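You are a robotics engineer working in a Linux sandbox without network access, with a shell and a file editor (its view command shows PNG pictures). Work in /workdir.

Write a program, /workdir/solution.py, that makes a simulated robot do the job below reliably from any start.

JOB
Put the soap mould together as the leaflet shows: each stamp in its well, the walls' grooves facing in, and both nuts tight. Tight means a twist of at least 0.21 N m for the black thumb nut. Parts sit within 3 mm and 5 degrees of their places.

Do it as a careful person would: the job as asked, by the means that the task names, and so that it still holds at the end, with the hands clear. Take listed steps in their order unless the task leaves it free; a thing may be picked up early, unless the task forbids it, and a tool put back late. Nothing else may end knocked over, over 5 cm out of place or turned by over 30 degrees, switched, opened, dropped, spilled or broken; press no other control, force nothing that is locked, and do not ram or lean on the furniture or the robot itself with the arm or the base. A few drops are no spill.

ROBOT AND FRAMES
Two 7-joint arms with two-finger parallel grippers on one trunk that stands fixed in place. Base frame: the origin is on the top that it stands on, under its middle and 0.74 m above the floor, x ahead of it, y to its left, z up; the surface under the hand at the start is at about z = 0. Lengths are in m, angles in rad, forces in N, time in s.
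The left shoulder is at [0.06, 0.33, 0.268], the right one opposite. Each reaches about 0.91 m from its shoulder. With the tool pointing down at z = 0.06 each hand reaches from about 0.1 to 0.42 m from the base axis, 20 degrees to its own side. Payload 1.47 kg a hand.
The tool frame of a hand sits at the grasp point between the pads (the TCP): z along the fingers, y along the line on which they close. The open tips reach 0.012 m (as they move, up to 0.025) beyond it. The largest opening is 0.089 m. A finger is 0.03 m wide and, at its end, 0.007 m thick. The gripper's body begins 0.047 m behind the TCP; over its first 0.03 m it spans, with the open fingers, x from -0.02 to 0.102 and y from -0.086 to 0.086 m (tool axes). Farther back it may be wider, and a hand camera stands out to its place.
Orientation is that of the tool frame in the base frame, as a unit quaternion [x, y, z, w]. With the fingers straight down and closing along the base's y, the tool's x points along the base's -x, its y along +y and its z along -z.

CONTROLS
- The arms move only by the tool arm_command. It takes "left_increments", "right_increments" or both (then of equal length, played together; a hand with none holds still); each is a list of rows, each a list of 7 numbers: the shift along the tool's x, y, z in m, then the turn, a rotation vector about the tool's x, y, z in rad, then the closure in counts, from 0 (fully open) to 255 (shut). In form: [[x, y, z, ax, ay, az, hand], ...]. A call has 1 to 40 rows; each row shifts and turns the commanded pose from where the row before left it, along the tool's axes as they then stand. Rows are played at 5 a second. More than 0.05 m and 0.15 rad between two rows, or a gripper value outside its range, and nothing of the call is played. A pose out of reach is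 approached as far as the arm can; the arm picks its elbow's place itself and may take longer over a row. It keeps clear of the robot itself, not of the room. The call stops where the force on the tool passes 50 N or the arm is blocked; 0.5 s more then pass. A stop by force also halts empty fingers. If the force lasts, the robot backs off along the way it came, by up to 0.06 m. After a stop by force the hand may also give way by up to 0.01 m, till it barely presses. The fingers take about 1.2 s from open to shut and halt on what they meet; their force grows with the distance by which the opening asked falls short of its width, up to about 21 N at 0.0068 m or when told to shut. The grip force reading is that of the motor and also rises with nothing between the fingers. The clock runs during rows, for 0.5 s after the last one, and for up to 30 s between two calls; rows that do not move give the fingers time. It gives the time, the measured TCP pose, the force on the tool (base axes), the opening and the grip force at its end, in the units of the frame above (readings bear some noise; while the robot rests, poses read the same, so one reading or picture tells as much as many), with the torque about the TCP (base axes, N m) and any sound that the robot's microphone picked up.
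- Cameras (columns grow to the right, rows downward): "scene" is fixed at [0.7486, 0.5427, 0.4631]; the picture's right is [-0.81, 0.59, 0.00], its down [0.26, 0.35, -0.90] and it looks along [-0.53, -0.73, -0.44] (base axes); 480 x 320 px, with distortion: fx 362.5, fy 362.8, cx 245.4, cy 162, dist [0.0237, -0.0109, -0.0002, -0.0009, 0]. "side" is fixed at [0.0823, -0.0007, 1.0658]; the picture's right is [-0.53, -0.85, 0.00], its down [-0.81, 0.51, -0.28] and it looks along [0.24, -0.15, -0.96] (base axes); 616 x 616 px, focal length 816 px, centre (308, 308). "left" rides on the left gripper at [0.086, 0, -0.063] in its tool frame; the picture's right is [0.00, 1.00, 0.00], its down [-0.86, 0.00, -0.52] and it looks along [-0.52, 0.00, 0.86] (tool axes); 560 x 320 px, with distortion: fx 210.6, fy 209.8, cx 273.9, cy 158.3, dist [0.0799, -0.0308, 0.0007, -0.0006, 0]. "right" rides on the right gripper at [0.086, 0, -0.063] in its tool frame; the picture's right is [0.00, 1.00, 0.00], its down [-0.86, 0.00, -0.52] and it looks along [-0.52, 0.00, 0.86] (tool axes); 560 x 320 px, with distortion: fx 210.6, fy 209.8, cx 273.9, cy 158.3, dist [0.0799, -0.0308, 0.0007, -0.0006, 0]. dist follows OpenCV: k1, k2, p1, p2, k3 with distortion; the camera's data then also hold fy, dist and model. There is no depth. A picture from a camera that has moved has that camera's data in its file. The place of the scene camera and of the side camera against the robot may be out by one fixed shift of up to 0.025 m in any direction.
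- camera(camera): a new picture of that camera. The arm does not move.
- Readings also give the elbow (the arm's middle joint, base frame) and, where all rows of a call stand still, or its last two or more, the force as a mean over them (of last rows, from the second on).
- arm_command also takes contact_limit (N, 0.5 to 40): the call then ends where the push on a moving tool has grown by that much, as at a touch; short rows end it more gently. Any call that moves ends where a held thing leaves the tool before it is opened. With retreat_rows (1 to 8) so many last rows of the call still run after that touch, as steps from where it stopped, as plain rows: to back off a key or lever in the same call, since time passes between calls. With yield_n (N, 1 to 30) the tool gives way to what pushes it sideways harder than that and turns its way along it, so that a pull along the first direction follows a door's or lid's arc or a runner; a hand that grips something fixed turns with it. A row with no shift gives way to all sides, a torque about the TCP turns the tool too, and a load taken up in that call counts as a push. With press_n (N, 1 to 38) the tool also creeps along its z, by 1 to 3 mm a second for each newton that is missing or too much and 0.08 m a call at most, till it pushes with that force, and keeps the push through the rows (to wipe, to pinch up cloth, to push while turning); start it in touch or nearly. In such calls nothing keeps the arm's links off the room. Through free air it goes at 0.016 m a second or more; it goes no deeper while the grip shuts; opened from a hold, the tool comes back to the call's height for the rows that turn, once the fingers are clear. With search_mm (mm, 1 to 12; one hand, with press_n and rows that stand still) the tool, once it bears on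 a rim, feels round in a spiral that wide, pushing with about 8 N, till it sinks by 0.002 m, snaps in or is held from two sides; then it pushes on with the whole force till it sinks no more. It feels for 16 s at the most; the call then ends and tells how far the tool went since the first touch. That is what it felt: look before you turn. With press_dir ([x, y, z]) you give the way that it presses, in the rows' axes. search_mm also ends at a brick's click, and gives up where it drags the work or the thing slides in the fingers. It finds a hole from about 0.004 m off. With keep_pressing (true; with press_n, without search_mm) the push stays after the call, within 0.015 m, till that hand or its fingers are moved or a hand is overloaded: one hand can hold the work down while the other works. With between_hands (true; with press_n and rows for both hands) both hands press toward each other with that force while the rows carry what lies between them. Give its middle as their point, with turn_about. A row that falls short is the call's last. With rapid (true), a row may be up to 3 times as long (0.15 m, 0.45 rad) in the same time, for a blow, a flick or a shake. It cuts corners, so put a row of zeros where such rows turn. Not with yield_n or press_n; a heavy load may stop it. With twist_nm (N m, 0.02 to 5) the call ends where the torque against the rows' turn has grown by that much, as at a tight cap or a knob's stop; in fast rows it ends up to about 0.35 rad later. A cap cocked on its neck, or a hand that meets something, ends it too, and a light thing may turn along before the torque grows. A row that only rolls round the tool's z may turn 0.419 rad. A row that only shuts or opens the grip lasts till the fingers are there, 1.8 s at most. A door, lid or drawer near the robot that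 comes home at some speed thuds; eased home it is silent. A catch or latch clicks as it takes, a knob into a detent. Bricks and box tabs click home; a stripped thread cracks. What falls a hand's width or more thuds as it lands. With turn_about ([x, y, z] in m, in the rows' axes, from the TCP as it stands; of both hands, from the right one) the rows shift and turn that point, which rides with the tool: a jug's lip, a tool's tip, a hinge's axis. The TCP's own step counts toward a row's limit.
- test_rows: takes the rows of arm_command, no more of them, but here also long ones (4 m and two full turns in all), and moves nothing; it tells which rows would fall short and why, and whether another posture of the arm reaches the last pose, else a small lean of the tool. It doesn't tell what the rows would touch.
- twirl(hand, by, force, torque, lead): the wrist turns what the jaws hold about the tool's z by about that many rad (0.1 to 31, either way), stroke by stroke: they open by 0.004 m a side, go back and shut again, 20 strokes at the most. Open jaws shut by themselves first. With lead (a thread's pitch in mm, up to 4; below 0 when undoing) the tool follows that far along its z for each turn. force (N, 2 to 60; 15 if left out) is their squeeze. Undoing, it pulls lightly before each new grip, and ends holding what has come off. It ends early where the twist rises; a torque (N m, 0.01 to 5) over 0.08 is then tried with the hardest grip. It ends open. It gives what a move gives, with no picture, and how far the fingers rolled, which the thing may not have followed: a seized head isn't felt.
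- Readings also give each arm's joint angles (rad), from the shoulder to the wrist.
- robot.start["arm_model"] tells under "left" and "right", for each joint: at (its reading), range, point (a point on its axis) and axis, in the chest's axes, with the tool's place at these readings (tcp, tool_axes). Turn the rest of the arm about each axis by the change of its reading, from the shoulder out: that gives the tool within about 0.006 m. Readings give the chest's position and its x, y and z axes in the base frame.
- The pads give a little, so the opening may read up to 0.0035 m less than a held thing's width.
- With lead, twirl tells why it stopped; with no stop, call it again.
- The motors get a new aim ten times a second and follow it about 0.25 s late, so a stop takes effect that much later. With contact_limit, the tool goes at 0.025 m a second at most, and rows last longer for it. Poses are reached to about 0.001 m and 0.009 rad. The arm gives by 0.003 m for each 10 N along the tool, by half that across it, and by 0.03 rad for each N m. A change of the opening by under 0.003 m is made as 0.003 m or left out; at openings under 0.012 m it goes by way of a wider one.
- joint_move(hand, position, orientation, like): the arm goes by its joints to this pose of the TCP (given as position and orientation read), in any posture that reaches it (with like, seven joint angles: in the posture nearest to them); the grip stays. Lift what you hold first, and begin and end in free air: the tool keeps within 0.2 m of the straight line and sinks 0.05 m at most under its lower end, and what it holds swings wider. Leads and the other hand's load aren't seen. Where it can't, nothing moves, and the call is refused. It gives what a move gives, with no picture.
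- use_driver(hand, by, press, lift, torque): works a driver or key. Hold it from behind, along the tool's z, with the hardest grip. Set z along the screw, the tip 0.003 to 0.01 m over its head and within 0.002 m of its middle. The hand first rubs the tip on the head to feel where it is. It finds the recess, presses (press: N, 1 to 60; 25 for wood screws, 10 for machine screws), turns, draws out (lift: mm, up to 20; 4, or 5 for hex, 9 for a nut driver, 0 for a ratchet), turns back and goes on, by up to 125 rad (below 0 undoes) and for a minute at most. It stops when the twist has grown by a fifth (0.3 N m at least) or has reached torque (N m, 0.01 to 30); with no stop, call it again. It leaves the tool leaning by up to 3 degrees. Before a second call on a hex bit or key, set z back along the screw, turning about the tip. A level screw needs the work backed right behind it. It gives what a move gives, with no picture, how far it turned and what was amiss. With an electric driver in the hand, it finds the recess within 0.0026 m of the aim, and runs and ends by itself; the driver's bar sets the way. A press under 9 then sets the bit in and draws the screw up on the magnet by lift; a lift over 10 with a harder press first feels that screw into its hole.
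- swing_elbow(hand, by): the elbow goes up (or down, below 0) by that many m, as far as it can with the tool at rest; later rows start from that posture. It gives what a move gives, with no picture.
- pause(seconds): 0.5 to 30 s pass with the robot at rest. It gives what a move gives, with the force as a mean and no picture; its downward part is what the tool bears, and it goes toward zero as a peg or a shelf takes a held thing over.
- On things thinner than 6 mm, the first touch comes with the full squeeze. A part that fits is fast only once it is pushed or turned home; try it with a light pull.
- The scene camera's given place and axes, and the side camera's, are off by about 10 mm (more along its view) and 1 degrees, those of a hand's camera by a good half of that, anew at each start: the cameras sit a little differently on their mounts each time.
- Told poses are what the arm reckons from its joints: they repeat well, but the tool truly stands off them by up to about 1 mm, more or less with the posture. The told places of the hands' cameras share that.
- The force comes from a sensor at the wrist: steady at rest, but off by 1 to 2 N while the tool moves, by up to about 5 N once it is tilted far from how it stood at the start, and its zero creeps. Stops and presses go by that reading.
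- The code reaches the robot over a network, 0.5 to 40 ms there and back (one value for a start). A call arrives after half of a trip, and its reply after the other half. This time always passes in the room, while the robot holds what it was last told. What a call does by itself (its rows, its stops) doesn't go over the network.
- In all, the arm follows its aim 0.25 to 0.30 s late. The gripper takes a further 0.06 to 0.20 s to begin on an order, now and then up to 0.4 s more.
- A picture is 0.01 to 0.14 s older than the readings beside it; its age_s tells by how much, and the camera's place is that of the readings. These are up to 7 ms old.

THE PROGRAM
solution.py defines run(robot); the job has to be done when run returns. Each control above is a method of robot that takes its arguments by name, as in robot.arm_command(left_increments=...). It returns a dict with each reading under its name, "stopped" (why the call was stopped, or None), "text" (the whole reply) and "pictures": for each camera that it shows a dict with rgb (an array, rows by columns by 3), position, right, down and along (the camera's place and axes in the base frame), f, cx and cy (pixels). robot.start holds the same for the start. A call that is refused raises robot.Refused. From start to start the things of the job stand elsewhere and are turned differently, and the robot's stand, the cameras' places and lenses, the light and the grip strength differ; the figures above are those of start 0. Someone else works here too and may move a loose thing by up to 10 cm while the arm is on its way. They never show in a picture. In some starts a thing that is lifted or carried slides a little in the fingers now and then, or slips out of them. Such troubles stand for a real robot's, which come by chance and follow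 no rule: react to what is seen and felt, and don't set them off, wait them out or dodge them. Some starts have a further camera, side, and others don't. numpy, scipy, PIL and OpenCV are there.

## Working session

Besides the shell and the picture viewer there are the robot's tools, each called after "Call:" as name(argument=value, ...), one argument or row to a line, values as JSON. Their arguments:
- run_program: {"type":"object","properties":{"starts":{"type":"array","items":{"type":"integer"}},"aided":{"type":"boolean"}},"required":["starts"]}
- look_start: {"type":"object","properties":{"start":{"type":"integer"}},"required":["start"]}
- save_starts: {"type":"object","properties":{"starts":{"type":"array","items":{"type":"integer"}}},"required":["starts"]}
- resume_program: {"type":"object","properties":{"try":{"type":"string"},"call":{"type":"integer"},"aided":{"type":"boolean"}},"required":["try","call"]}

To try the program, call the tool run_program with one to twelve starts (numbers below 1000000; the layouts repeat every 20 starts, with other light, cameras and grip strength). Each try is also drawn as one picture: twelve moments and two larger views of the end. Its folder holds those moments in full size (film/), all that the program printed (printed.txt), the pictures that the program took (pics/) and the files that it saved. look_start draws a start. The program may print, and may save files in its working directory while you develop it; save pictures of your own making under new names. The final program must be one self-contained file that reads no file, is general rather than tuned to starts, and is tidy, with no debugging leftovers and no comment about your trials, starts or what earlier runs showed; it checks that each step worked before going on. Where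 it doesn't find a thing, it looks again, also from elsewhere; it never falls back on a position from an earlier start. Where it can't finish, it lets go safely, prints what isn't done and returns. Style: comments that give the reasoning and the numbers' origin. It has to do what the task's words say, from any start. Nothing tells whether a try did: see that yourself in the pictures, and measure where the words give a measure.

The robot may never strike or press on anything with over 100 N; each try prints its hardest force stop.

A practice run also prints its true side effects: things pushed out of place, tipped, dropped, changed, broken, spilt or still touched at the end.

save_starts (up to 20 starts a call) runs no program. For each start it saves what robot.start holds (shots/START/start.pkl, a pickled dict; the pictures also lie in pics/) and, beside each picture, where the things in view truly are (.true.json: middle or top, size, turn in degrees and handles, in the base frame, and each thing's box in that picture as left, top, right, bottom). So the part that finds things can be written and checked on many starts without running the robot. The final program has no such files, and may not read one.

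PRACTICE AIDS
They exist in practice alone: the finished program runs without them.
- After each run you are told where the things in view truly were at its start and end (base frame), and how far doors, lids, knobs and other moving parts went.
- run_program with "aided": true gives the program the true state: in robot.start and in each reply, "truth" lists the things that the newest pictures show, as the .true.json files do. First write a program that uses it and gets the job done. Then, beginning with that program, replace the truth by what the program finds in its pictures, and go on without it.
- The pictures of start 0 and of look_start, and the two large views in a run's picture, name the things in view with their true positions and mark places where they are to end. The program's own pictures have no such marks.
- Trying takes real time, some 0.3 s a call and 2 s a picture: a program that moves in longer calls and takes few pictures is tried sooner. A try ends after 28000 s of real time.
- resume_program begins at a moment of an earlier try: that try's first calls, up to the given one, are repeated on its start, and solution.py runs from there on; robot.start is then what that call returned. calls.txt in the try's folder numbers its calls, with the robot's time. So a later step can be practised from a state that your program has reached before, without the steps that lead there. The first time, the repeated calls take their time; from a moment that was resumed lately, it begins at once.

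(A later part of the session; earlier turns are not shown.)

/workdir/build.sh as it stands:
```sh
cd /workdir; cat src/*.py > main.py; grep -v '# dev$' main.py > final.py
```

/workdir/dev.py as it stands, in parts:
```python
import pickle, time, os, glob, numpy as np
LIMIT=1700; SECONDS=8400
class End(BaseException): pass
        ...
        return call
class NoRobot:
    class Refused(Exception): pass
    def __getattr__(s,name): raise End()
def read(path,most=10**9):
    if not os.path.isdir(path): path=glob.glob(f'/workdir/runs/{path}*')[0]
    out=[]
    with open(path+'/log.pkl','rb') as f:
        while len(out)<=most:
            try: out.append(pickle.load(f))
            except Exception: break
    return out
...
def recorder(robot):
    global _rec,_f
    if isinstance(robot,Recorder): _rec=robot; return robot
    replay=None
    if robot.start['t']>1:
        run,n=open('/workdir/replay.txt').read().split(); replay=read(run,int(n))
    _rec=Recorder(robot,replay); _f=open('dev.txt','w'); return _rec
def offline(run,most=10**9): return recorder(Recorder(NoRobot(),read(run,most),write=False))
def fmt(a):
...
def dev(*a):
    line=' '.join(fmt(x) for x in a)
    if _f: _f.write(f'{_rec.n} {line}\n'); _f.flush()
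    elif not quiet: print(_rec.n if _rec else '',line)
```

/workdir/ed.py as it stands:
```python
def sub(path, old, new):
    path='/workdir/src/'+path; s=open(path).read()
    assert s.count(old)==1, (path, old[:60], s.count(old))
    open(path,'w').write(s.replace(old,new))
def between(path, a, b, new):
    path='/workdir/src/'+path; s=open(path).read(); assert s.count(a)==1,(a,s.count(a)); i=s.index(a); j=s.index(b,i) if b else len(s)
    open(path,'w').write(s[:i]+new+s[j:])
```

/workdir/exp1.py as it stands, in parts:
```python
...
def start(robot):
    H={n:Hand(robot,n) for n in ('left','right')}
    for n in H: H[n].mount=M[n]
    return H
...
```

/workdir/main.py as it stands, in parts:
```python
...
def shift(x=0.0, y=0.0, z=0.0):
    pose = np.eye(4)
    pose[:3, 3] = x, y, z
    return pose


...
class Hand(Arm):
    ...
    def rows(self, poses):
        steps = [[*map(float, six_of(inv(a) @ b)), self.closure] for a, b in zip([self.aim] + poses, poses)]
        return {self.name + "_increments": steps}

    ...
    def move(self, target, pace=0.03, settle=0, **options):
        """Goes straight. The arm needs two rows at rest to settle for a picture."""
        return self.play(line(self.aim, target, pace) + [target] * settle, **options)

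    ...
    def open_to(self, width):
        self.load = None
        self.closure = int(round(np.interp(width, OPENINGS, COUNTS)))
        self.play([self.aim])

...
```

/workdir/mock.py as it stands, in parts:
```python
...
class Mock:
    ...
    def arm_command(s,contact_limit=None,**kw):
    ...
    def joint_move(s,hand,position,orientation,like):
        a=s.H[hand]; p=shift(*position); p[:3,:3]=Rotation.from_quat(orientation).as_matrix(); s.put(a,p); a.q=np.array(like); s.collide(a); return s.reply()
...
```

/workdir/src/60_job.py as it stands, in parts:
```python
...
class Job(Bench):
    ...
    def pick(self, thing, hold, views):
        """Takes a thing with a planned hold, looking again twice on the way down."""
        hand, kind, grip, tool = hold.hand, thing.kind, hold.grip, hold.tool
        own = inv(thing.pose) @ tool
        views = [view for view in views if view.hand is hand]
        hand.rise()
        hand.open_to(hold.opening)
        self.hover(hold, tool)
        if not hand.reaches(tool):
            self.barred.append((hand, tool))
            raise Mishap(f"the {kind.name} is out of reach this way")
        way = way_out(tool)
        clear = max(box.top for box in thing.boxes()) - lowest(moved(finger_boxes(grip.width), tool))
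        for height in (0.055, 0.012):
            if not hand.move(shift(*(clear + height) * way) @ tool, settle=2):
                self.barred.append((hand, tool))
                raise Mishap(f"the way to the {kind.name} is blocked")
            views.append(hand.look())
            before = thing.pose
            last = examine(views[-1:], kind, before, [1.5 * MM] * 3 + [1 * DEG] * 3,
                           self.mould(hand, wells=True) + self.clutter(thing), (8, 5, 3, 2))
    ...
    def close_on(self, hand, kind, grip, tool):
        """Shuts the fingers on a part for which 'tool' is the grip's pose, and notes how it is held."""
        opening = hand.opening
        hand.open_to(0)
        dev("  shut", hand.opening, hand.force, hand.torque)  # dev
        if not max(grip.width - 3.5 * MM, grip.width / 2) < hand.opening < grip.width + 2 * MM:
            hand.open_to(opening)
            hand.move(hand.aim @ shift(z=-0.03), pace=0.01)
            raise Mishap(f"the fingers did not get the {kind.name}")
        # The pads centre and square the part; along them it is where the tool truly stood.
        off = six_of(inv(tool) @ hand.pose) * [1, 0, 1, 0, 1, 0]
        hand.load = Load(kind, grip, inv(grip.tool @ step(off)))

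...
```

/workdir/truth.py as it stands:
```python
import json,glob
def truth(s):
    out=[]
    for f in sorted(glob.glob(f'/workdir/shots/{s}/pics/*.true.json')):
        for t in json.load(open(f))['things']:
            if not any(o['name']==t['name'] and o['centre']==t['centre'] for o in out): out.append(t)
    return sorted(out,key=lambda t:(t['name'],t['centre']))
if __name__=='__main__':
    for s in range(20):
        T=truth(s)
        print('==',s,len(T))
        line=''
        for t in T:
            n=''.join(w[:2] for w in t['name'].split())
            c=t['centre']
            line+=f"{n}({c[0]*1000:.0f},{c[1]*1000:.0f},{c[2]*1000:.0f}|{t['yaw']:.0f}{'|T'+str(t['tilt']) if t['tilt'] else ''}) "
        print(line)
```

```bash
cd /workdir && export OMP_NUM_THREADS=1 OPENBLAS_NUM_THREADS=1 && cat > /tmp/e7.py <<'EOF'
from ed import *
sub('60_job.py','''            hand.open_to(opening)
            hand.move(hand.aim @ shift(z=-0.03), pace=0.01)
''','''            self.barred.append((hand, tool))
            hand.open_to(opening)
            hand.move(hand.aim @ shift(z=-0.03), pace=0.01)
''')
EOF
python /tmp/e7.py && sh build.sh; grep -B1 -H "slipped" runs/019*/dev.txt runs/020*/dev.txt | cut -c1-200; grep -H "SLID" runs/019*/dev.txt runs/020*/dev.txt | cut -c1-200; python - <<'EOF'
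import dev,re,glob
for run in ('019_start0','020_start103','020_start108'):
    d=glob.glob(f'runs/{run}*')[0]
    ns=[int(l.split()[0]) for l in open(d+'/dev.txt') if 'slipped' in l]
    log=dev.read(d,max(ns)+1)
    for n in ns:
        for i in range(n-3,n+1):
            name,kw,r=log[i]; h=kw.get('hand') or list(kw)[0].split('_')[0]
            print(run,i,name,r.get('t'),r.get(h+'_position'),r.get(h+'_opening'),r.get('stopped'),r.get('sound'))
EOF
```

```text
runs/019_start0/dev.txt-427   in hand <0.3 -0.1 0.3|r0.0 p-0.3 y-0.1> 0.79 71.06
runs/019_start0/dev.txt:429 MISHAP the long wall slipped out of the fingers <290.6 149.1 144.9|r-0.1 p0.1 y89.9>
--
runs/019_start0/dev.txt-497   in hand <0.6 0.0 -0.3|r0.0 p-0.1 y-0.0> 0.89 63.90
runs/019_start0/dev.txt:498 MISHAP the short wall slipped out of the fingers <395.2 84.7 57.9|r0.0 p0.0 y89.9>
--
runs/020_start103/dev.txt-94   shut 0.0351 [0.00 0.64 0.12] [-0.07 -0.01 0.03]
runs/020_start103/dev.txt:97 MISHAP the lavender stamp slipped out of the fingers <368.9 36.6 156.9|r0.8 p1.1 y50.0>
--
runs/020_start108/dev.txt-303   shut 0.0351 [-0.41 -0.39 0.34] [0.05 -0.08 0.02]
runs/020_start108/dev.txt:306 MISHAP the honey stamp slipped out of the fingers <376.5 -84.6 133.2|r-0.0 p0.5 y76.2>
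--
runs/020_start108/dev.txt-331   shut 0.0348 [-0.93 -0.87 0.09] [0.11 -0.06 0.10]
runs/020_start108/dev.txt:332 MISHAP the honey stamp slipped out of the fingers <454.4 43.8 48.9|r5.1 p-88.9 y169.6>
runs/019_start0/dev.txt:138   SLID <-6.2 0.1 -4.5|r0.0 p0.6 y0.0>
runs/019_start0/dev.txt:140   SLID <3.4 0.1 2.7|r0.0 p-4.1 y-0.0>
runs/019_start0/dev.txt:145   SLID <-7.5 -0.2 -5.7|r0.0 p4.1 y-0.0>
runs/019_start0/dev.txt:174   SLID <-5.5 -0.0 -3.3|r0.0 p1.5 y0.0>
runs/019_start0/dev.txt:281   SLID <1.6 -0.0 1.6|r-0.0 p-3.0 y0.0>
runs/019_start0/dev.txt:323   SLID <2.4 -0.1 1.3|r-0.0 p1.3 y-0.0>
runs/019_start0/dev.txt:330   SLID <-3.6 0.0 -2.5|r0.0 p-0.3 y-0.0>
runs/019_start0/dev.txt:452   SLID <-1.0 -0.1 -0.9|r0.0 p0.6 y-0.1>
runs/019_start0/dev.txt:454   SLID <3.7 0.5 3.3|r-0.1 p-1.7 y0.2>
runs/019_start0/dev.txt:465   SLID <-1.7 -0.1 0.1|r0.0 p8.4 y0.1>
runs/019_start0/dev.txt:468   SLID <-0.4 -0.1 0.3|r0.0 p5.4 y0.0>
runs/019_start0/dev.txt:471   SLID <-1.5 -0.1 -1.5|r0.0 p3.7 y-0.1>
runs/019_start0/dev.txt:530   SLID <-0.0 -0.0 1.4|r-0.0 p8.4 y0.0>
runs/019_start0/dev.txt:596   SLID <-0.3 0.0 -2.3|r-0.0 p1.0 y-0.0>
runs/019_start0/dev.txt:637   SLID <-2.4 -0.1 1.4|r0.0 p2.2 y-0.1>
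runs/019_start0/dev.txt:681   SLID <1.3 0.1 -0.5|r0.0 p-2.1 y0.1>
runs/019_start0/dev.txt:683   SLID <-1.6 -0.0 0.5|r0.0 p1.7 y-0.0>
runs/019_start0/dev.txt:720   SLID <0.3 -0.0 -1.5|r0.0 p-1.4 y-0.1>
runs/019_start0/dev.txt:762   SLID <2.5 -0.0 1.4|r0.0 p-1.7 y-0.0>
runs/019_start0/dev.txt:889   SLID <-1.9 0.0 -1.4|r-0.0 p-4.4 y0.0>
runs/019_start21/dev.txt:105   SLID <1.8 -0.1 2.5|r-0.0 p-1.4 y0.0>
runs/019_start21/dev.txt:110   SLID <-1.5 0.2 -2.1|r-0.0 p-3.0 y-0.0>
runs/019_start21/dev.txt:113   SLID <5.3 -0.4 4.2|r-0.0 p1.0 y-0.0>
runs/019_start21/dev.txt:116   SLID <8.8 -0.2 3.1|r-0.0 p6.9 y-0.0>
runs/019_start21/dev.txt:119   SLID <-5.2 0.2 -5.6|r-0.0 p-4.8 y-0.0>
runs/019_start21/dev.txt:122   SLID <4.3 -0.2 4.3|r-0.0 p0.1 y-0.0>
runs/019_start21/dev.txt:125   SLID <-4.9 -0.2 -1.7|r-0.0 p-2.3 y-0.0>
runs/019_start21/dev.txt:130   SLID <-5.4 0.3 -3.0|r-0.0 p-0.4 y0.0>
runs/019_start21/dev.txt:132   SLID <-3.0 -0.2 -1.9|r-0.0 p1.3 y-0.0>
runs/019_start21/dev.txt:137   SLID <8.9 -0.0 4.7|r0.0 p2.9 y0.0>
runs/019_start21/dev.txt:140   SLID <-1.2 -0.3 0.6|r0.0 p-8.9 y-0.0>
runs/019_start27/dev.txt:101   SLID <1.5 -0.0 2.5|r-0.0 p-0.6 y0.0>
runs/019_start27/dev.txt:115   SLID <-3.9 -0.0 -2.4|r-0.0 p-4.1 y-0.0>
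runs/019_start27/dev.txt:146   SLID <8.1 0.1 -0.1|r0.0 p9.0 y0.0>
runs/019_start27/dev.txt:150   SLID <-6.7 0.1 -3.3|r-0.0 p-6.6 y0.0>
runs/019_start27/dev.txt:154   SLID <0.8 -0.2 1.8|r0.0 p-9.5 y-0.0>
runs/020_start102/dev.txt:384   SLID <-0.0 0.0 -3.8|r0.0 p0.0 y0.0>
runs/020_start105/dev.txt:662   SLID <-0.0 -0.0 -2.3|r0.0 p0.0 y0.0>
runs/020_start107/dev.txt:1084   SLID <-0.0 -0.0 -3.7|r0.0 p-0.0 y0.0>
runs/020_start108/dev.txt:235   SLID <0.0 -0.0 -4.6|r0.0 p0.0 y-0.0>
runs/020_start108/dev.txt:438   SLID <0.0 0.0 -9.1|r-0.0 p0.0 y0.0>
runs/020_start108/dev.txt:752   SLID <0.0 0.0 -4.6|r-0.0 p-0.0 y-0.0>
runs/020_start108/dev.txt:1000   SLID <0.0 0.0 -4.2|r-0.0 p0.0 y-0.0>
runs/020_start108/dev.txt:1333   SLID <0.0 0.0 -3.9|r0.0 p-0.0 y0.0>
runs/020_start110/dev.txt:174   SLID <-0.0 -0.0 -4.1|r-0.0 p0.0 y0.0>
runs/020_start110/dev.txt:363   SLID <0.0 0.0 12.7|r0.0 p0.0 y0.0>
019_start0 426 arm_command 551.1 [0.2916, 0.1492, 0.0547] 0.0101 None None
019_start0 427 camera None None None None None
019_start0 428 arm_command 552.9 [0.2914, 0.1486, 0.0845] 0.0101 None None
019_start0 429 arm_command 554.0 [0.2906, 0.1495, 0.1716] 0.0 stopped in row 3 (left hand): the held thing left the tool; the commanded pose is now the measured one None
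019_start0 495 arm_command 651.3 [0.3952, 0.0846, 0.055] 0.0285 None None
019_start0 496 arm_command 652.7 [0.3952, 0.0846, 0.055] 0.0101 None None
019_start0 497 camera None None None None None
019_start0 498 arm_command 654.7 [0.3952, 0.0847, 0.0849] 0.0 stopped in row 3 (left hand): the held thing left the tool; the commanded pose is now the measured one None
020_start103 94 arm_command 144.3 [0.1756, -0.3678, 0.0339] 0.0351 None None
020_start103 95 arm_command 146.1 [0.1755, -0.3682, 0.0636] 0.0351 None None
020_start103 96 arm_command 147.5 [0.1752, -0.3677, 0.16] 0.0348 None None
020_start103 97 joint_move 149.8 [0.3714, 0.039, 0.1835] 0.0 stopped (right hand): the held thing left the tool; the commanded pose is now the measured one None
020_start108 303 arm_command 386.9 [0.4013, -0.1652, 0.0389] 0.0351 None None
020_start108 304 arm_command 388.7 [0.4015, -0.1654, 0.0693] 0.0351 None None
020_start108 305 arm_command 389.9 [0.4017, -0.1652, 0.1564] 0.0351 None None
020_start108 306 joint_move 391.2 [0.3765, -0.0845, 0.1569] 0.0041 stopped (right hand): the held thing left the tool; the commanded pose is now the measured one None
020_start108 329 arm_command 420.1 [0.4377, 0.045, 0.0733] 0.054 None None
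020_start108 330 arm_command 422.7 [0.4382, 0.0453, 0.041] 0.054 None None
020_start108 331 arm_command 424.1 [0.4382, 0.0454, 0.0411] 0.0348 None None
020_start108 332 arm_command 425.6 [0.4381, 0.0453, 0.0674] 0.0 stopped in row 3 (right hand): the held thing left the tool; the commanded pose is now the measured one None
```

```bash
cd /workdir && export OMP_NUM_THREADS=1 OPENBLAS_NUM_THREADS=1 && cat > /tmp/e8.py <<'EOF'
s=open('dev.py').read()
s=s.replace("LIMIT=1700; SECONDS=8400","LIMIT=2000; SECONDS=9000")
s=s.replace("class NoRobot:",'''class Dropper:
    """Test harness: lets a carried part fall now and then, the way a slip would."""
    def __init__(s,rec,most):
        s.rec=rec; s.start=rec.start; s.Refused=rec.Refused; s.left=most; s.last=rec.start; s.shut={}; s.fresh={}
        s.rng=np.random.default_rng(int(abs(np.sum(rec.start['pictures']['left']['rgb'][::7,::7].astype(int)))))
    def __getattr__(s,name):
        def call(**kw):
            if name=='joint_move' and s.fresh.pop(kw['hand'],None) and s.left:
                h=kw['hand']; w=s.last[h+'_opening']
                p=0.16 if w>0.033 else 0.35 if w>0.02 else 0.4 if w>0.012 else 0.25 if w>0.006 else 0.33
                if w>0.002 and s.rng.random()<p:
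                    s.left-=1; u=min(1,s.rng.uniform(-0.2,1.3)); dev('INJECT',w,u)
                    if u==1: s.rec.joint_move(**kw)
                    elif u>0:
                        a,b=np.array(s.last[h+'_position']),np.array(kw['position']); near=u<0.5
                        try: s.rec.joint_move(hand=h,position=[*((1-u)*a+u*b)[:2],max(a[2],b[2])],like=s.last[h+'_joint angles'] if near else kw['like'],orientation=s.last[h+'_orientation'] if near else kw['orientation'])
                        except s.Refused: pass
                    c=int(np.interp(w+0.012,[0.0,0.0101,0.0187,0.0367,0.0538],[255,225,200,150,100]))
                    s.rec.arm_command(**{h+'_increments':[[0]*6+[c]]})
                    r=dict(s.rec.arm_command(**{h+'_increments':[[0]*6+[255]]})); r['stopped']='the held thing left the tool'; s.last=r
                    return r
            r=getattr(s.rec,name)(**kw)
            if name=='arm_command':
                (key,rows),=[(k,v) for k,v in kw.items() if k.endswith('increments')]; h=key.split('_')[0]; shut=rows[-1][6]==255
                if shut!=s.shut.get(h): s.fresh[h]=shut
                s.shut[h]=shut
            if 'left_opening' in r: s.last=r
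            return r
        return call
class NoRobot:''')
s=s.replace("_f=open('dev.txt','w'); return _rec","_f=open('dev.txt','w')\n    return Dropper(_rec,int(open('/workdir/inject.txt').read())) if os.path.exists('/workdir/inject.txt') else _rec")
open('dev.py','w').write(s)
EOF
python /tmp/e8.py && echo 5 > inject.txt
(python mock.py 0 1 2 3 4 5 6 7 8 9 > /tmp/a.txt 2>&1 & python mock.py 10 11 12 13 14 15 16 17 18 19 > /tmp/b.txt 2>&1; wait); cut -c1-160 /tmp/a.txt /tmp/b.txt | grep -v "^The mould"
```

```text
0 calls 781 bad [] 17 s
1 calls 777 bad [] 17 s
2 calls 777 bad [] 13 s
3 calls 781 bad [] 21 s
4 calls 777 bad [] 17 s
5 calls 778 bad [] 15 s
6 calls 776 bad [] 11 s
   378 handover short wall right <41.0 20.0 -0.0|r-90.0 p0.0 y-180.0> <-14.0 0.0 -27.0|r-0.0 p0.0 y180.0> <360.0 0.0 230.0|r135.0 p-0.0 y0.0>
   608 spare thumb nut <18.1 0.0 6.6|r180.0 p70.0 y-0.0> <255.0 -257.4 33.1|r-180.0 p-20.0 y-90.0> <358.1 -375.0 38.2|r180.0 p25.0 y-0.0>
7 calls 815 bad [] 11 s
8 calls 778 bad [] 16 s
9 calls 780 bad [] 18 s
10 calls 779 bad [] 22 s
11 calls 780 bad [] 20 s
12 calls 780 bad [] 17 s
13 calls 776 bad [] 10 s
14 calls 784 bad [] 22 s
15 calls 777 bad [] 16 s
   415 handover short wall left <41.0 21.8 -0.0|r90.0 p-0.0 y0.0> <-14.0 -0.0 27.0|r180.0 p-0.0 y180.0> <360.0 0.0 230.0|r45.0 p-0.0 y0.0>
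16 calls 793 bad [] 20 s
17 calls 777 bad [] 13 s
18 calls 780 bad [] 20 s
19 calls 776 bad [] 15 s
```

```bash
cd /workdir && sh build.sh && cp main.py solution.py && rm -rf src_021 && cp -r src src_021 && cat inject.txt && python -c "import solution; print('ok')" && df -h /workdir | tail -1 && du -sh runs
```

```text
5
ok
/dev/vda        252G  5.0G   77G   7% /
3.1G	runs
```

Call:
run_program(
  starts=[121,129,132,133,135,127],
  aided=true,
)

```text
start 121: the program ran to its end; ended at 1574 s after 1122 calls; force stops 0; side effects: none; picture: runs/021_start121/film.png
truly, at the start (base frame, m): soap mould base middle [0.309, -0.107, 0.047], turned -88.0 degrees; long wall middle [0.188, 0.201, 0.028], turned 88.0 degrees; short wall middle [0.347, 0.259, 0.028], turned 88.0 degrees; cross divider middle [0.399, 0.26, 0.028], turned -92.0 degrees; long wall middle [0.24, 0.199, 0.028], turned 88.0 degrees; short wall middle [0.342, 0.131, 0.028], turned 88.0 degrees; cross divider middle [0.394, 0.126, 0.028], turned -92.0 degrees; long divider middle [0.292, 0.197, 0.028], turned -92.0 degrees; lavender stamp middle [0.228, -0.552, 0.007], turned 70.0 degrees; lavender stamp middle [0.257, -0.386, 0.015], turned -90.0 degrees; pine stamp middle [0.329, -0.316, 0.015], turned -90.0 degrees; pine stamp middle [0.344, -0.371, 0.015], turned -179.0 degrees; honey stamp middle [0.401, -0.316, 0.015], turned -90.0 degrees; honey stamp middle [0.401, -0.386, 0.015], turned -90.0 degrees; clamp bar middle [0.301, -0.465, 0.022], turned 0.0 degrees; black thumb nut middle [0.217, -0.324, 0.017], turned 47.0 degrees
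truly, at the end (base frame, m): soap mould base middle [0.309, -0.107, 0.047], turned -88.0 degrees; long wall middle [0.188, 0.201, 0.028], turned 88.0 degrees; short wall middle [0.347, 0.259, 0.028], turned 88.0 degrees; cross divider middle [0.399, 0.26, 0.028], turned -92.0 degrees; long wall middle [0.24, 0.199, 0.028], turned 88.0 degrees; short wall middle [0.342, 0.131, 0.028], turned 88.0 degrees; cross divider middle [0.394, 0.126, 0.028], turned -92.0 degrees; long divider middle [0.292, 0.197, 0.028], turned -92.0 degrees; lavender stamp middle [0.334, -0.043, 0.035], turned 178.0 degrees; lavender stamp middle [0.279, -0.045, 0.035], turned -116.0 degrees; pine stamp middle [0.282, -0.109, 0.035], turned -1.0 degrees; pine stamp middle [0.336, -0.105, 0.035], turned -131.0 degrees; honey stamp middle [0.338, -0.167, 0.035], turned 131.0 degrees; honey stamp middle [0.285, -0.169, 0.035], turned -31.0 degrees; clamp bar middle [0.301, -0.465, 0.022], turned 0.0 degrees; black thumb nut middle [0.217, -0.324, 0.017], turned 47.0 degrees
Trying again: the honey stamp does not sit right.
Trying again: the honey stamp does not sit right.
Trying again: the honey stamp does not sit right.
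Trying again: the honey stamp slipped out of the fingers.
Trying again: the honey stamp slipped out of the fingers.
Trying again: the honey stamp does not sit right.
Trying again: the honey stamp does not sit right.
Trying again: the honey stamp lies otherwise than it seemed.
Trying again: the honey stamp slipped out of the fingers.
Trying again: the honey stamp does not sit right.
Trying again: the fingers did not get the honey stamp.
Trying again: the honey stamp is no longer where it was.
Trying again: the fingers did not get the honey stamp.
Trying again: the honey stamp does not sit right.
Giving up: a honey stamp could not be fitted. Not fitted: 1 x honey stamp, 2 x long wall, 2 x short wall, 1 x long divider, 2 x cross divider, 1 x clamp bar, 2 x thumb nut.

start 129: the program ran to its end; ended at 1675 s after 936 calls; force stops 0; side effects: none; picture: runs/021_start129/film.png
truly, at the start (base frame, m): soap mould base middle [0.355, -0.01, 0.047], turned -90.0 degrees; long wall middle [0.23, 0.295, 0.028], turned 90.0 degrees; short wall middle [0.386, 0.359, 0.028], turned 90.0 degrees; cross divider middle [0.438, 0.362, 0.028], turned -90.0 degrees; long wall middle [0.282, 0.295, 0.028], turned 90.0 degrees; short wall middle [0.214, 0.183, 0.028], turned -1.0 degrees; cross divider middle [0.438, 0.228, 0.028], turned -90.0 degrees; long divider middle [0.334, 0.295, 0.028], turned -90.0 degrees; lavender stamp middle [0.25, -0.435, 0.007], turned 91.0 degrees; lavender stamp middle [0.325, -0.445, 0.007], turned -89.0 degrees; pine stamp middle [0.191, -0.238, 0.012], turned 1.0 degrees; pine stamp middle [0.395, -0.268, 0.015], turned 96.0 degrees; honey stamp middle [0.513, -0.295, 0.012], turned -118.0 degrees; honey stamp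 middle [0.451, -0.286, 0.015], turned -90.0 degrees; clamp bar middle [0.35, -0.349, 0.022], turned 0.0 degrees; black thumb nut middle [0.23, -0.171, 0.009], turned 65.0 degrees
truly, at the end (base frame, m): soap mould base middle [0.355, -0.01, 0.047], turned -90.0 degrees; long wall middle [0.298, -0.01, 0.053], turned -90.0 degrees; short wall middle [0.386, 0.359, 0.028], turned 90.0 degrees; cross divider middle [0.438, 0.362, 0.028], turned -90.0 degrees; long wall middle [0.384, 0.117, 0.048], turned 65.0 degrees; short wall middle [0.214, 0.183, 0.028], turned -1.0 degrees; cross divider middle [0.44, 0.228, 0.028], turned -90.0 degrees; long divider middle [0.334, 0.295, 0.028], turned -90.0 degrees; lavender stamp middle [0.382, 0.052, 0.035], turned 153.0 degrees; lavender stamp middle [0.328, 0.053, 0.035], turned 76.0 degrees; pine stamp middle [0.328, -0.01, 0.035], turned 93.0 degrees; pine stamp middle [0.382, -0.01, 0.035], turned 125.0 degrees; honey stamp middle [0.328, -0.072, 0.035], turned -71.0 degrees; honey stamp middle [0.382, -0.072, 0.035], turned 164.0 degrees; clamp bar middle [0.35, -0.349, 0.022], turned 0.0 degrees; black thumb nut middle [0.23, -0.171, 0.009], turned 65.0 degrees
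 0.15  0.14].
Looking from elsewhere: the left hand has no way to [-0.11  0.15  0.14].
Looking from elsewhere: the left hand has no way to [-0.08  0.15  0.19].
Looking from elsewhere: the left hand has no way to [-0.09  0.11  0.14].
Looking from elsewhere: the left hand has no way to [-0.05  0.15  0.14].
Looking from elsewhere: the left hand has no way to [-0.07  0.15  0.17].
Looking from elsewhere: the left hand has no way to [-0.04  0.11  0.17].
Looking from elsewhere: the left hand has no way to [-0.    0.15  0.17].
Looking from elsewhere: the left hand has no way to [-0.09  0.15  0.16].
Looking from elsewhere: the left hand has no way to [-0.07  0.11  0.17].
Looking from elsewhere: the left hand has no way to [-0.06  0.11  0.16].
Looking from elsewhere: the left hand has no way to [-0.06  0.09  0.17].
Looking from elsewhere: the left hand has no way to [-0.02  0.13  0.17].
Looking from elsewhere: the left hand has no way to [-0.05  0.08  0.15].
Looking from elsewhere: the left hand has no way to [-0.07  0.13  0.17].
Looking from elsewhere: the left hand has no way to [-0.08  0.15  0.17].
Looking from elsewhere: the left hand has no way to [-0.1   0.14  0.16].
Looking from elsewhere: the left hand has no way to [-0.08  0.11  0.17].
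Looking from elsewhere: the left hand has no way to [-0.12  0.13  0.15].
Looking from elsewhere: the left hand has no way to [-0.08  0.15  0.17].
Looking from elsewhere: the left hand has no way to [-0.07  0.17  0.17].
Looking from elsewhere: the left hand has no way to [-0.06  0.14  0.17].
Looking from elsewhere: the left hand has no way to [-0.07  0.13  0.17].
Looking from elsewhere: the left hand has no way to [-0.09  0.21  0.15].
Looking from elsewhere: the left hand may not go to [-0.09  0.13  0.16]: it found no way there; nothing moved.
Looking from elsewhere: the left hand may not go to [0.24 0.26 0.16]: it found no way there; nothing moved.
Looking from elsewhere: the right hand may not go to [ 0.24 -0.26  0.16]: it found no way there; nothing moved.
Looking from elsewhere: the left hand has no way to [-0.43  0.04  0.15].
Looking from elsewhere: the left hand has no way to [-0.44  0.03  0.15].
Giving up: a long wall is nowhere to be seen. Not fitted: 1 x long wall, 2 x short wall, 1 x long divider, 2 x cross divider, 1 x clamp bar, 2 x thumb nut.
The left hand stays where it is: the left hand was stopped: stopped (left hand): the arm was blocked (arm near the robot's body); the commanded pose is now the measured one.

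start 132: the program ran to its end; ended at 619 s after 459 calls; force stops 0; side effects: none; picture: runs/021_start132/film.png
truly, at the start (base frame, m): soap mould base middle [0.305, -0.06, 0.047], turned -90.0 degrees; long wall middle [0.18, 0.245, 0.028], turned 90.0 degrees; short wall middle [0.439, 0.335, 0.02], turned 87.0 degrees; cross divider middle [0.388, 0.312, 0.028], turned -90.0 degrees; long wall middle [0.232, 0.245, 0.028], turned 90.0 degrees; short wall middle [0.336, 0.181, 0.028], turned 90.0 degrees; cross divider middle [0.388, 0.178, 0.028], turned -90.0 degrees; long divider middle [0.284, 0.245, 0.028], turned -90.0 degrees; lavender stamp middle [0.251, -0.48, 0.007], turned 146.0 degrees; lavender stamp middle [0.269, -0.312, 0.015], turned 150.0 degrees; pine stamp middle [0.329, -0.266, 0.015], turned -90.0 degrees; pine stamp middle [0.347, -0.345, 0.015], turned 171.0 degrees; honey stamp middle [0.401, -0.266, 0.015], turned -90.0 degrees; honey stamp middle [0.419, -0.349, 0.015], turned -162.0 degrees; clamp bar middle [0.3, -0.399, 0.022], turned 0.0 degrees; black thumb nut middle [0.166, -0.256, 0.017], turned -26.0 degrees
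truly, at the end (base frame, m): soap mould base middle [0.305, -0.06, 0.047], turned -90.0 degrees; long wall middle [0.18, 0.245, 0.028], turned 90.0 degrees; short wall middle [0.439, 0.335, 0.02], turned 87.0 degrees; cross divider middle [0.388, 0.312, 0.028], turned -90.0 degrees; long wall middle [0.232, 0.245, 0.028], turned 90.0 degrees; short wall middle [0.336, 0.181, 0.028], turned 90.0 degrees; cross divider middle [0.388, 0.178, 0.028], turned -90.0 degrees; long divider middle [0.284, 0.245, 0.028], turned -90.0 degrees; lavender stamp middle [0.333, 0.002, 0.035], turned -124.0 degrees; lavender stamp middle [0.278, 0.002, 0.035], turned 165.0 degrees; pine stamp middle [0.333, -0.06, 0.035], turned -30.0 degrees; pine stamp middle [0.278, -0.06, 0.035], turned -84.0 degrees; honey stamp middle [0.362, -0.225, 0.022], turned -113.0 degrees; honey stamp middle [0.419, -0.349, 0.015], turned -162.0 degrees; clamp bar middle [0.3, -0.399, 0.022], turned 0.0 degrees; black thumb nut middle [0.166, -0.256, 0.017], turned -26.0 degrees
Trying again: the lavender stamp is no longer where it was.
Trying again: the honey stamp slipped out of the fingers.
Trying again: there is no way to take the honey stamp where it lies.
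Trying again: there is no way to take the honey stamp where it lies.
Trying again: there is no way to take the honey stamp where it lies.
Trying again: there is no way to take the honey stamp where it lies.
Trying again: there is no way to take the honey stamp where it lies.
Trying again: there is no way to take the honey stamp where it lies.
Trying again: there is no way to take the honey stamp where it lies.
Trying again: there is no way to take the honey stamp where it lies.
Trying again: there is no way to take the honey stamp where it lies.
Trying again: there is no way to take the honey stamp where it lies.
Trying again: there is no way to take the honey stamp where it lies.
Trying again: there is no way to take the honey stamp where it lies.
Trying again: there is no way to take the honey stamp where it lies.
Trying again: there is no way to take the honey stamp where it lies.
Trying again: there is no way to take the honey stamp where it lies.
Giving up: a honey stamp could not be fitted. Not fitted: 2 x honey stamp, 2 x long wall, 2 x short wall, 1 x long divider, 2 x cross divider, 1 x clamp bar, 2 x thumb nut.

start 133: the program ran to its end; ended at 1436 s after 916 calls; force stops 0; side effects: none; picture: runs/021_start133/film.png
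truly, at the start (base frame, m): soap mould base middle [0.37, -0.056, 0.047], turned -91.0 degrees; long wall middle [0.236, 0.226, 0.028], turned -98.0 degrees; short wall middle [0.386, 0.309, 0.028], turned 90.0 degrees; cross divider middle [0.438, 0.312, 0.028], turned -90.0 degrees; long wall middle [0.282, 0.245, 0.028], turned 90.0 degrees; short wall middle [0.386, 0.181, 0.028], turned 90.0 degrees; cross divider middle [0.438, 0.178, 0.028], turned -90.0 degrees; long divider middle [0.334, 0.245, 0.028], turned -90.0 degrees; lavender stamp middle [0.307, -0.266, 0.015], turned -90.0 degrees; lavender stamp middle [0.235, -0.214, 0.007], turned -57.0 degrees; pine stamp middle [0.379, -0.266, 0.015], turned -90.0 degrees; pine stamp middle [0.388, -0.324, 0.015], turned -69.0 degrees; honey stamp middle [0.449, -0.253, 0.015], turned -91.0 degrees; honey stamp middle [0.451, -0.336, 0.015], turned -90.0 degrees; clamp bar middle [0.35, -0.399, 0.022], turned 0.0 degrees; black thumb nut middle [0.353, -0.485, 0.009], turned 67.0 degrees
truly, at the end (base frame, m): soap mould base middle [0.37, -0.056, 0.047], turned -91.0 degrees; long wall middle [0.313, -0.056, 0.053], turned -91.0 degrees; short wall middle [0.371, 0.04, 0.053], turned 180.0 degrees; cross divider middle [0.438, 0.312, 0.028], turned -90.0 degrees; long wall middle [0.427, -0.057, 0.053], turned 89.0 degrees; short wall middle [0.417, 0.148, 0.02], turned 90.0 degrees; cross divider middle [0.44, 0.178, 0.028], turned -90.0 degrees; long divider middle [0.334, 0.245, 0.028], turned -90.0 degrees; lavender stamp middle [0.344, 0.006, 0.035], turned 29.0 degrees; lavender stamp middle [0.397, 0.006, 0.035], turned 71.0 degrees; pine stamp middle [0.343, -0.056, 0.035], turned -105.0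 degrees; pine stamp middle [0.398, -0.057, 0.035], turned -25.0 degrees; honey stamp middle [0.343, -0.117, 0.035], turned -17.0 degrees; honey stamp middle [0.397, -0.118, 0.035], turned -151.0 degrees; clamp bar middle [0.35, -0.399, 0.022], turned 0.0 degrees; black thumb nut middle [0.353, -0.485, 0.009], turned 67.0 degrees
Looking from elsewhere: the right hand may not go to [ 0.24 -0.21  0.14]: it found no way there; nothing moved.
Trying again: the lavender stamp slipped out of the fingers.
Trying again: the short wall slipped out of the fingers.
Trying again: there is no way to take the short wall where it lies.
Trying again: there is no way to take the short wall where it lies.
Trying again: the fingers did not get the short wall.
Trying again: the fingers did not get the short wall.
Trying again: the fingers did not get the short wall.
Trying again: the short wall lies otherwise than it seemed.
Trying again: there is no way to take the short wall where it lies.
Trying again: there is no way to take the short wall where it lies.
Trying again: the short wall lies otherwise than it seemed.
Trying again: the fingers did not get the short wall.
Trying again: the fingers did not get the short wall.
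Trying again: the short wall lies otherwise than it seemed.
Trying again: there is no way to take the short wall where it lies.
Trying again: there is no way to take the short wall where it lies.
Giving up: a short wall could not be fitted. Not fitted: 1 x short wall, 1 x long divider, 2 x cross divider, 1 x clamp bar, 2 x thumb nut.

start 135: the program ran to its end; ended at 2292 s after 1194 calls; force stops 0; side effects: none; picture: runs/021_start135/film.png
truly, at the start (base frame, m): soap mould base middle [0.328, -0.01, 0.047], turned -13.0 degrees; long wall middle [0.23, 0.295, 0.028], turned 90.0 degrees; short wall middle [0.386, 0.359, 0.028], turned 90.0 degrees; cross divider middle [0.438, 0.362, 0.028], turned -90.0 degrees; long wall middle [0.282, 0.295, 0.028], turned 90.0 degrees; short wall middle [0.468, 0.343, 0.028], turned 98.0 degrees; cross divider middle [0.438, 0.228, 0.028], turned -90.0 degrees; long divider middle [0.334, 0.295, 0.028], turned -90.0 degrees; lavender stamp middle [0.334, -0.438, 0.007], turned 137.0 degrees; lavender stamp middle [0.309, -0.221, 0.015], turned 60.0 degrees; pine stamp middle [0.379, -0.193, 0.015], turned 107.0 degrees; pine stamp middle [0.379, -0.286, 0.015], turned -90.0 degrees; honey stamp middle [0.513, -0.29, 0.012], turned -178.0 degrees; honey stamp middle [0.451, -0.286, 0.015], turned -90.0 degrees; clamp bar middle [0.35, -0.349, 0.022], turned 0.0 degrees; black thumb nut middle [0.253, -0.437, 0.009], turned -44.0 degrees
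truly, at the end (base frame, m): soap mould base middle [0.328, -0.01, 0.047], turned -13.0 degrees; long wall middle [0.315, -0.066, 0.053], turned -13.0 degrees; short wall middle [0.234, 0.011, 0.053], turned -102.0 degrees; cross divider middle [0.359, -0.017, 0.053], turned 77.0 degrees; long wall middle [0.341, 0.045, 0.053], turned 167.0 degrees; short wall middle [0.422, -0.031, 0.053], turned 77.0 degrees; cross divider middle [0.297, -0.004, 0.053], turned -103.0 degrees; long divider middle [0.328, -0.011, 0.053], turned -13.0 degrees; lavender stamp middle [0.273, 0.03, 0.035], turned -70.0 degrees; lavender stamp middle [0.261, -0.023, 0.035], turned 63.0 degrees; pine stamp middle [0.322, -0.037, 0.035], turned 126.0 degrees; pine stamp middle [0.333, 0.016, 0.035], turned -57.0 degrees; honey stamp middle [0.383, -0.051, 0.035], turned 57.0 degrees; honey stamp middle [0.394, 0.003, 0.035], turned -57.0 degrees; clamp bar middle [0.328, -0.01, 0.079], turned -12.0 degrees; black thumb nut middle [0.199, 0.019, 0.094], turned 68.0 degrees
Trying again: the lavender stamp is no longer where it was.
Trying again: the pine stamp slipped out of the fingers.
Trying again: the honey stamp does not sit right.
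Trying again: the honey stamp slipped out of the fingers.
Trying again: the short wall slipped out of the fingers.
Trying again: the short wall slipped out of the fingers.
Trying again: the short wall slipped out of the fingers.
Looking from elsewhere: the right hand may not go to [ 0.14 -0.16  0.14]: it found no way there; nothing moved.
Looking from elsewhere: the right hand may not go to [ 0.18 -0.16  0.14]: it found no way there; nothing moved.
Trying again: the left hand may not go to [ 0.15 -0.13  0.15]: it found no way there; nothing moved.
Looking from elsewhere: the right hand may not go to [ 0.14 -0.16  0.14]: it found no way there; nothing moved.
Looking from elsewhere: the right hand may not go to [ 0.18 -0.16  0.14]: it found no way there; nothing moved.
Trying again: the long divider does not sit right.
The mould is together and both nuts are tight.

start 127: the program ran to its end; ended at 1596 s after 886 calls; force stops 0; side effects: none; picture: runs/021_start127/film.png
truly, at the start (base frame, m): soap mould base middle [0.323, -0.114, 0.047], turned 12.0 degrees; long wall middle [0.23, 0.195, 0.028], turned 90.0 degrees; short wall middle [0.386, 0.259, 0.028], turned 90.0 degrees; cross divider middle [0.438, 0.262, 0.028], turned -90.0 degrees; long wall middle [0.282, 0.195, 0.028], turned 90.0 degrees; short wall middle [0.333, 0.028, 0.005], turned -159.0 degrees; cross divider middle [0.438, 0.128, 0.028], turned -90.0 degrees; long divider middle [0.334, 0.195, 0.028], turned -90.0 degrees; lavender stamp middle [0.306, -0.393, 0.015], turned -91.0 degrees; lavender stamp middle [0.359, -0.261, 0.007], turned -164.0 degrees; pine stamp middle [0.379, -0.316, 0.015], turned -90.0 degrees; pine stamp middle [0.379, -0.386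, 0.015], turned -90.0 degrees; honey stamp middle [0.454, -0.299, 0.015], turned 106.0 degrees; honey stamp middle [0.451, -0.386, 0.015], turned -90.0 degrees; clamp bar middle [0.35, -0.449, 0.022], turned 0.0 degrees; black thumb nut middle [0.255, -0.264, 0.015], turned 173.0 degrees
truly, at the end (base frame, m): soap mould base middle [0.323, -0.114, 0.047], turned 12.0 degrees; long wall middle [0.312, -0.058, 0.053], turned -168.0 degrees; short wall middle [0.417, -0.094, 0.053], turned 102.0 degrees; cross divider middle [0.408, 0.136, 0.018], turned -91.0 degrees; long wall middle [0.334, -0.17, 0.053], turned 12.0 degrees; short wall middle [0.229, -0.134, 0.053], turned 102.0 degrees; cross divider middle [0.293, -0.122, 0.075], turned -79.0 degrees; long divider middle [0.323, -0.114, 0.053], turned 12.0 degrees; lavender stamp middle [0.378, -0.075, 0.035], turned -87.0 degrees; lavender stamp middle [0.389, -0.127, 0.035], turned 69.0 degrees; pine stamp middle [0.318, -0.087, 0.035], turned -48.0 degrees; pine stamp middle [0.328, -0.14, 0.035], turned -18.0 degrees; honey stamp middle [0.257, -0.1, 0.035], turned 103.0 degrees; honey stamp middle [0.268, -0.153, 0.035], turned -48.0 degrees; clamp bar middle [0.35, -0.449, 0.022], turned 0.0 degrees; black thumb nut middle [0.255, -0.264, 0.015], turned 173.0 degrees
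Trying again: the lavender stamp slipped out of the fingers.
Trying again: the long divider does not sit right.
Trying again: the cross divider slipped out of the fingers.
Trying again: the cross divider slipped out of the fingers.
Trying again: there is no way to take the cross divider where it lies.
Trying again: there is no way to take the cross divider where it lies.
Trying again: there is no way to take the cross divider where it lies.
Trying again: there is no way to take the cross divider where it lies.
Trying again: there is no way to take the cross divider where it lies.
Trying again: there is no way to take the cross divider where it lies.
Trying again: there is no way to take the cross divider where it lies.
Trying again: there is no way to take the cross divider where it lies.
Trying again: there is no way to take the cross divider where it lies.
Trying again: there is no way to take the cross divider where it lies.
Trying again: there is no way to take the cross divider where it lies.
Trying again: there is no way to take the cross divider where it lies.
Trying again: there is no way to take the cross divider where it lies.
Trying again: there is no way to take the cross divider where it lies.
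Giving up: a cross divider could not be fitted. Not fitted: 2 x cross divider, 1 x clamp bar, 2 x thumb nut.
```

```bash
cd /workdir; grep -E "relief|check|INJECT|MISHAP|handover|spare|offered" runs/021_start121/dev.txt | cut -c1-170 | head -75
```

```text
83   relief [4.47 4.35]
114   check lavender stamp <0.7 0.5 -0.8|r0.2 p-3.1 y0.0> 0.82 164.80
114   relief [5.32 3.36 2.70]
120   relief [4.49 1.17]
150   check lavender stamp <-0.5 0.4 0.4|r-2.4 p-0.0 y-0.0> 0.82 214.17
150   relief [4.11 3.80 2.54]
156   relief [4.84 2.35]
187   check pine stamp <-0.1 -0.4 -0.3|r-0.8 p-1.8 y0.0> 0.82 197.10
187   relief [3.87 2.84 3.28]
193   relief [4.87 1.91]
224   check pine stamp <0.1 0.3 -0.8|r-0.4 p-1.6 y0.0> 0.83 181.69
224   relief [4.93 3.73 2.70]
230   relief [2.73 0.70]
260   check honey stamp <-1.4 0.4 1.8|r-0.7 p-1.2 y0.0> 0.74 250.42
260   relief [1.95 1.36 1.42]
272   relief [2.08 1.27 0.38 0.61]
272 MISHAP the honey stamp does not sit right 
278   relief [0.54 0.88]
290   relief [2.62 1.32 0.57 0.77]
290 handover honey stamp left <-3.6 -0.0 -27.7|r-0.0 p24.0 y-0.0> <0.0 -0.0 23.5|r180.0 p-0.0 y-90.0> <360.0 0.0 230.0|r79.4 p40.9 y-16.0>
309   offered <-0.4 1.3 -1.8|r1.0 p0.5 y0.0> 0.58 78.79
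311   offered <-0.6 1.9 -2.0|r2.4 p2.6 y0.1> 0.57 170.69
335   check honey stamp <-1.1 0.5 -0.1|r-2.5 p0.1 y-0.0> 0.85 190.70
335   relief [0.31 0.27 0.19]
347   relief [0.17 0.16 0.11 0.10]
347 MISHAP the honey stamp does not sit right 
365   relief [0.00 0.14 0.11 0.06 0.15 0.11]
377   relief [0.18 0.17 0.10 0.21]
377 handover honey stamp left <-3.6 -0.0 -27.7|r-0.0 p24.0 y-0.0> <0.0 -0.0 23.5|r180.0 p-0.0 y-90.0> <360.0 0.0 230.0|r79.4 p40.9 y-16.0>
396   offered <-1.5 0.9 -0.0|r1.4 p0.8 y0.0> 0.58 80.58
398   offered <-1.0 -2.3 1.8|r6.3 p-0.3 y-0.1> 0.42 169.02
423   check honey stamp <0.2 0.4 0.2|r-2.5 p-2.6 y0.1> 0.79 186.02
423   relief [1.17 1.22 1.31]
435   relief [2.36 1.45 0.54 1.13]
435 MISHAP the honey stamp does not sit right 
441   relief [0.42 0.99]
453   relief [2.90 2.05 0.41 0.96]
453 handover honey stamp left <-3.6 -0.0 -27.7|r-0.0 p24.0 y-0.0> <0.0 -0.0 23.5|r180.0 p-0.0 y-90.0> <360.0 0.0 230.0|r79.4 p40.9 y-16.0>
471   offered <-0.6 2.5 -2.1|r1.2 p0.1 y-0.0> 0.64 80.26
473   offered <-0.3 1.4 -0.8|r5.5 p2.3 y0.1> 0.50 169.17
478 INJECT 0.0365 -0.11
480 MISHAP the honey stamp slipped out of the fingers <360.9 0.7 231.6|r-86.7 p48.6 y171.3>
502   relief []
502 spare honey stamp <0.0 -22.9 0.0|r-90.0 p-0.0 y0.0> <292.5 -77.9 73.6|r-180.0 p-0.0 y118.1> <330.0 -352.4 48.6|r180.0 p-0.0 y-0.0>
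527   relief []
527 spare honey stamp <13.0 0.0 21.4|r180.0 p50.0 y-0.0> <330.5 -372.8 39.5|r-180.0 p-40.0 y89.9> <490.8 -498.4 47.0|r180.0 p25.0 y-0.0>
540 INJECT 0.0355 -0.0600
542 MISHAP the honey stamp slipped out of the fingers <330.4 -352.3 141.8|r-68.1 p-89.9 y157.9>
562   relief [1.70 3.99 1.16 1.68 1.13 1.07]
574   relief [1.02 1.14 2.07 2.03]
574 handover honey stamp right <-15.5 -0.0 -21.4|r-0.0 p36.0 y-0.0> <-0.0 0.0 23.5|r180.0 p-0.0 y90.0> <360.0 0.0 230.0|r-58.8 p57.9 y35.6>
591   offered <0.6 1.6 -0.7|r-0.5 p-0.5 y0.0> 0.71 69.71
593   offered <0.6 0.1 -2.8|r-0.1 p-4.4 y0.0> 0.76 148.45
616   check honey stamp <1.8 0.2 0.0|r-0.8 p-3.3 y0.0> 0.80 187.13
616   relief [0.00 0.71 0.73]
628   relief [0.36 0.07 0.03 0.00]
628 MISHAP the honey stamp does not sit right 
636   relief [0.13 0.11]
648   relief [0.16 0.24 0.04 0.20]
648 handover honey stamp left <2.2 -0.0 -28.0|r-0.0 p12.0 y-0.0> <-0.0 0.0 25.5|r180.0 p-0.0 y90.0> <360.0 0.0 230.0|r76.8 p65.3 y-14.5>
667   offered <-1.4 0.6 0.0|r-0.3 p1.8 y-0.0> 0.71 78.06
669   offered <-1.2 0.2 -1.1|r-0.6 p2.7 y-0.0> 0.67 165.39
693   check honey stamp <-1.1 0.2 1.6|r-1.1 p-1.0 y0.0> 0.73 248.93
693   relief [1.38 1.35 1.78]
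705   relief [2.19 1.56 1.13 0.90]
705 MISHAP the honey stamp does not sit right 
723   relief [0.34 0.77 2.78 0.87 0.65 1.52]
735   relief [1.98 1.71 0.49 0.88]
735 handover honey stamp left <-3.6 -0.0 -27.7|r-0.0 p24.0 y-0.0> <0.0 -0.0 23.5|r180.0 p-0.0 y-90.0> <360.0 0.0 230.0|r79.4 p40.9 y-16.0>
743 MISHAP the honey stamp lies otherwise than it seemed 
751   relief [0.36 0.81]
763   relief [1.82 1.85 1.01 0.86]
763 handover honey stamp left <-3.6 -0.0 -27.7|r-0.0 p24.0 y-0.0> <0.0 -0.0 23.5|r180.0 p-0.0 y-90.0> <360.0 0.0 230.0|r79.4 p40.9 y-16.0>
782   offered <-0.9 1.9 -1.7|r1.0 p0.6 y0.0> 0.56 80.72
784   offered <-0.7 2.6 -2.0|r2.5 p3.5 y0.1> 0.55 171.95
```

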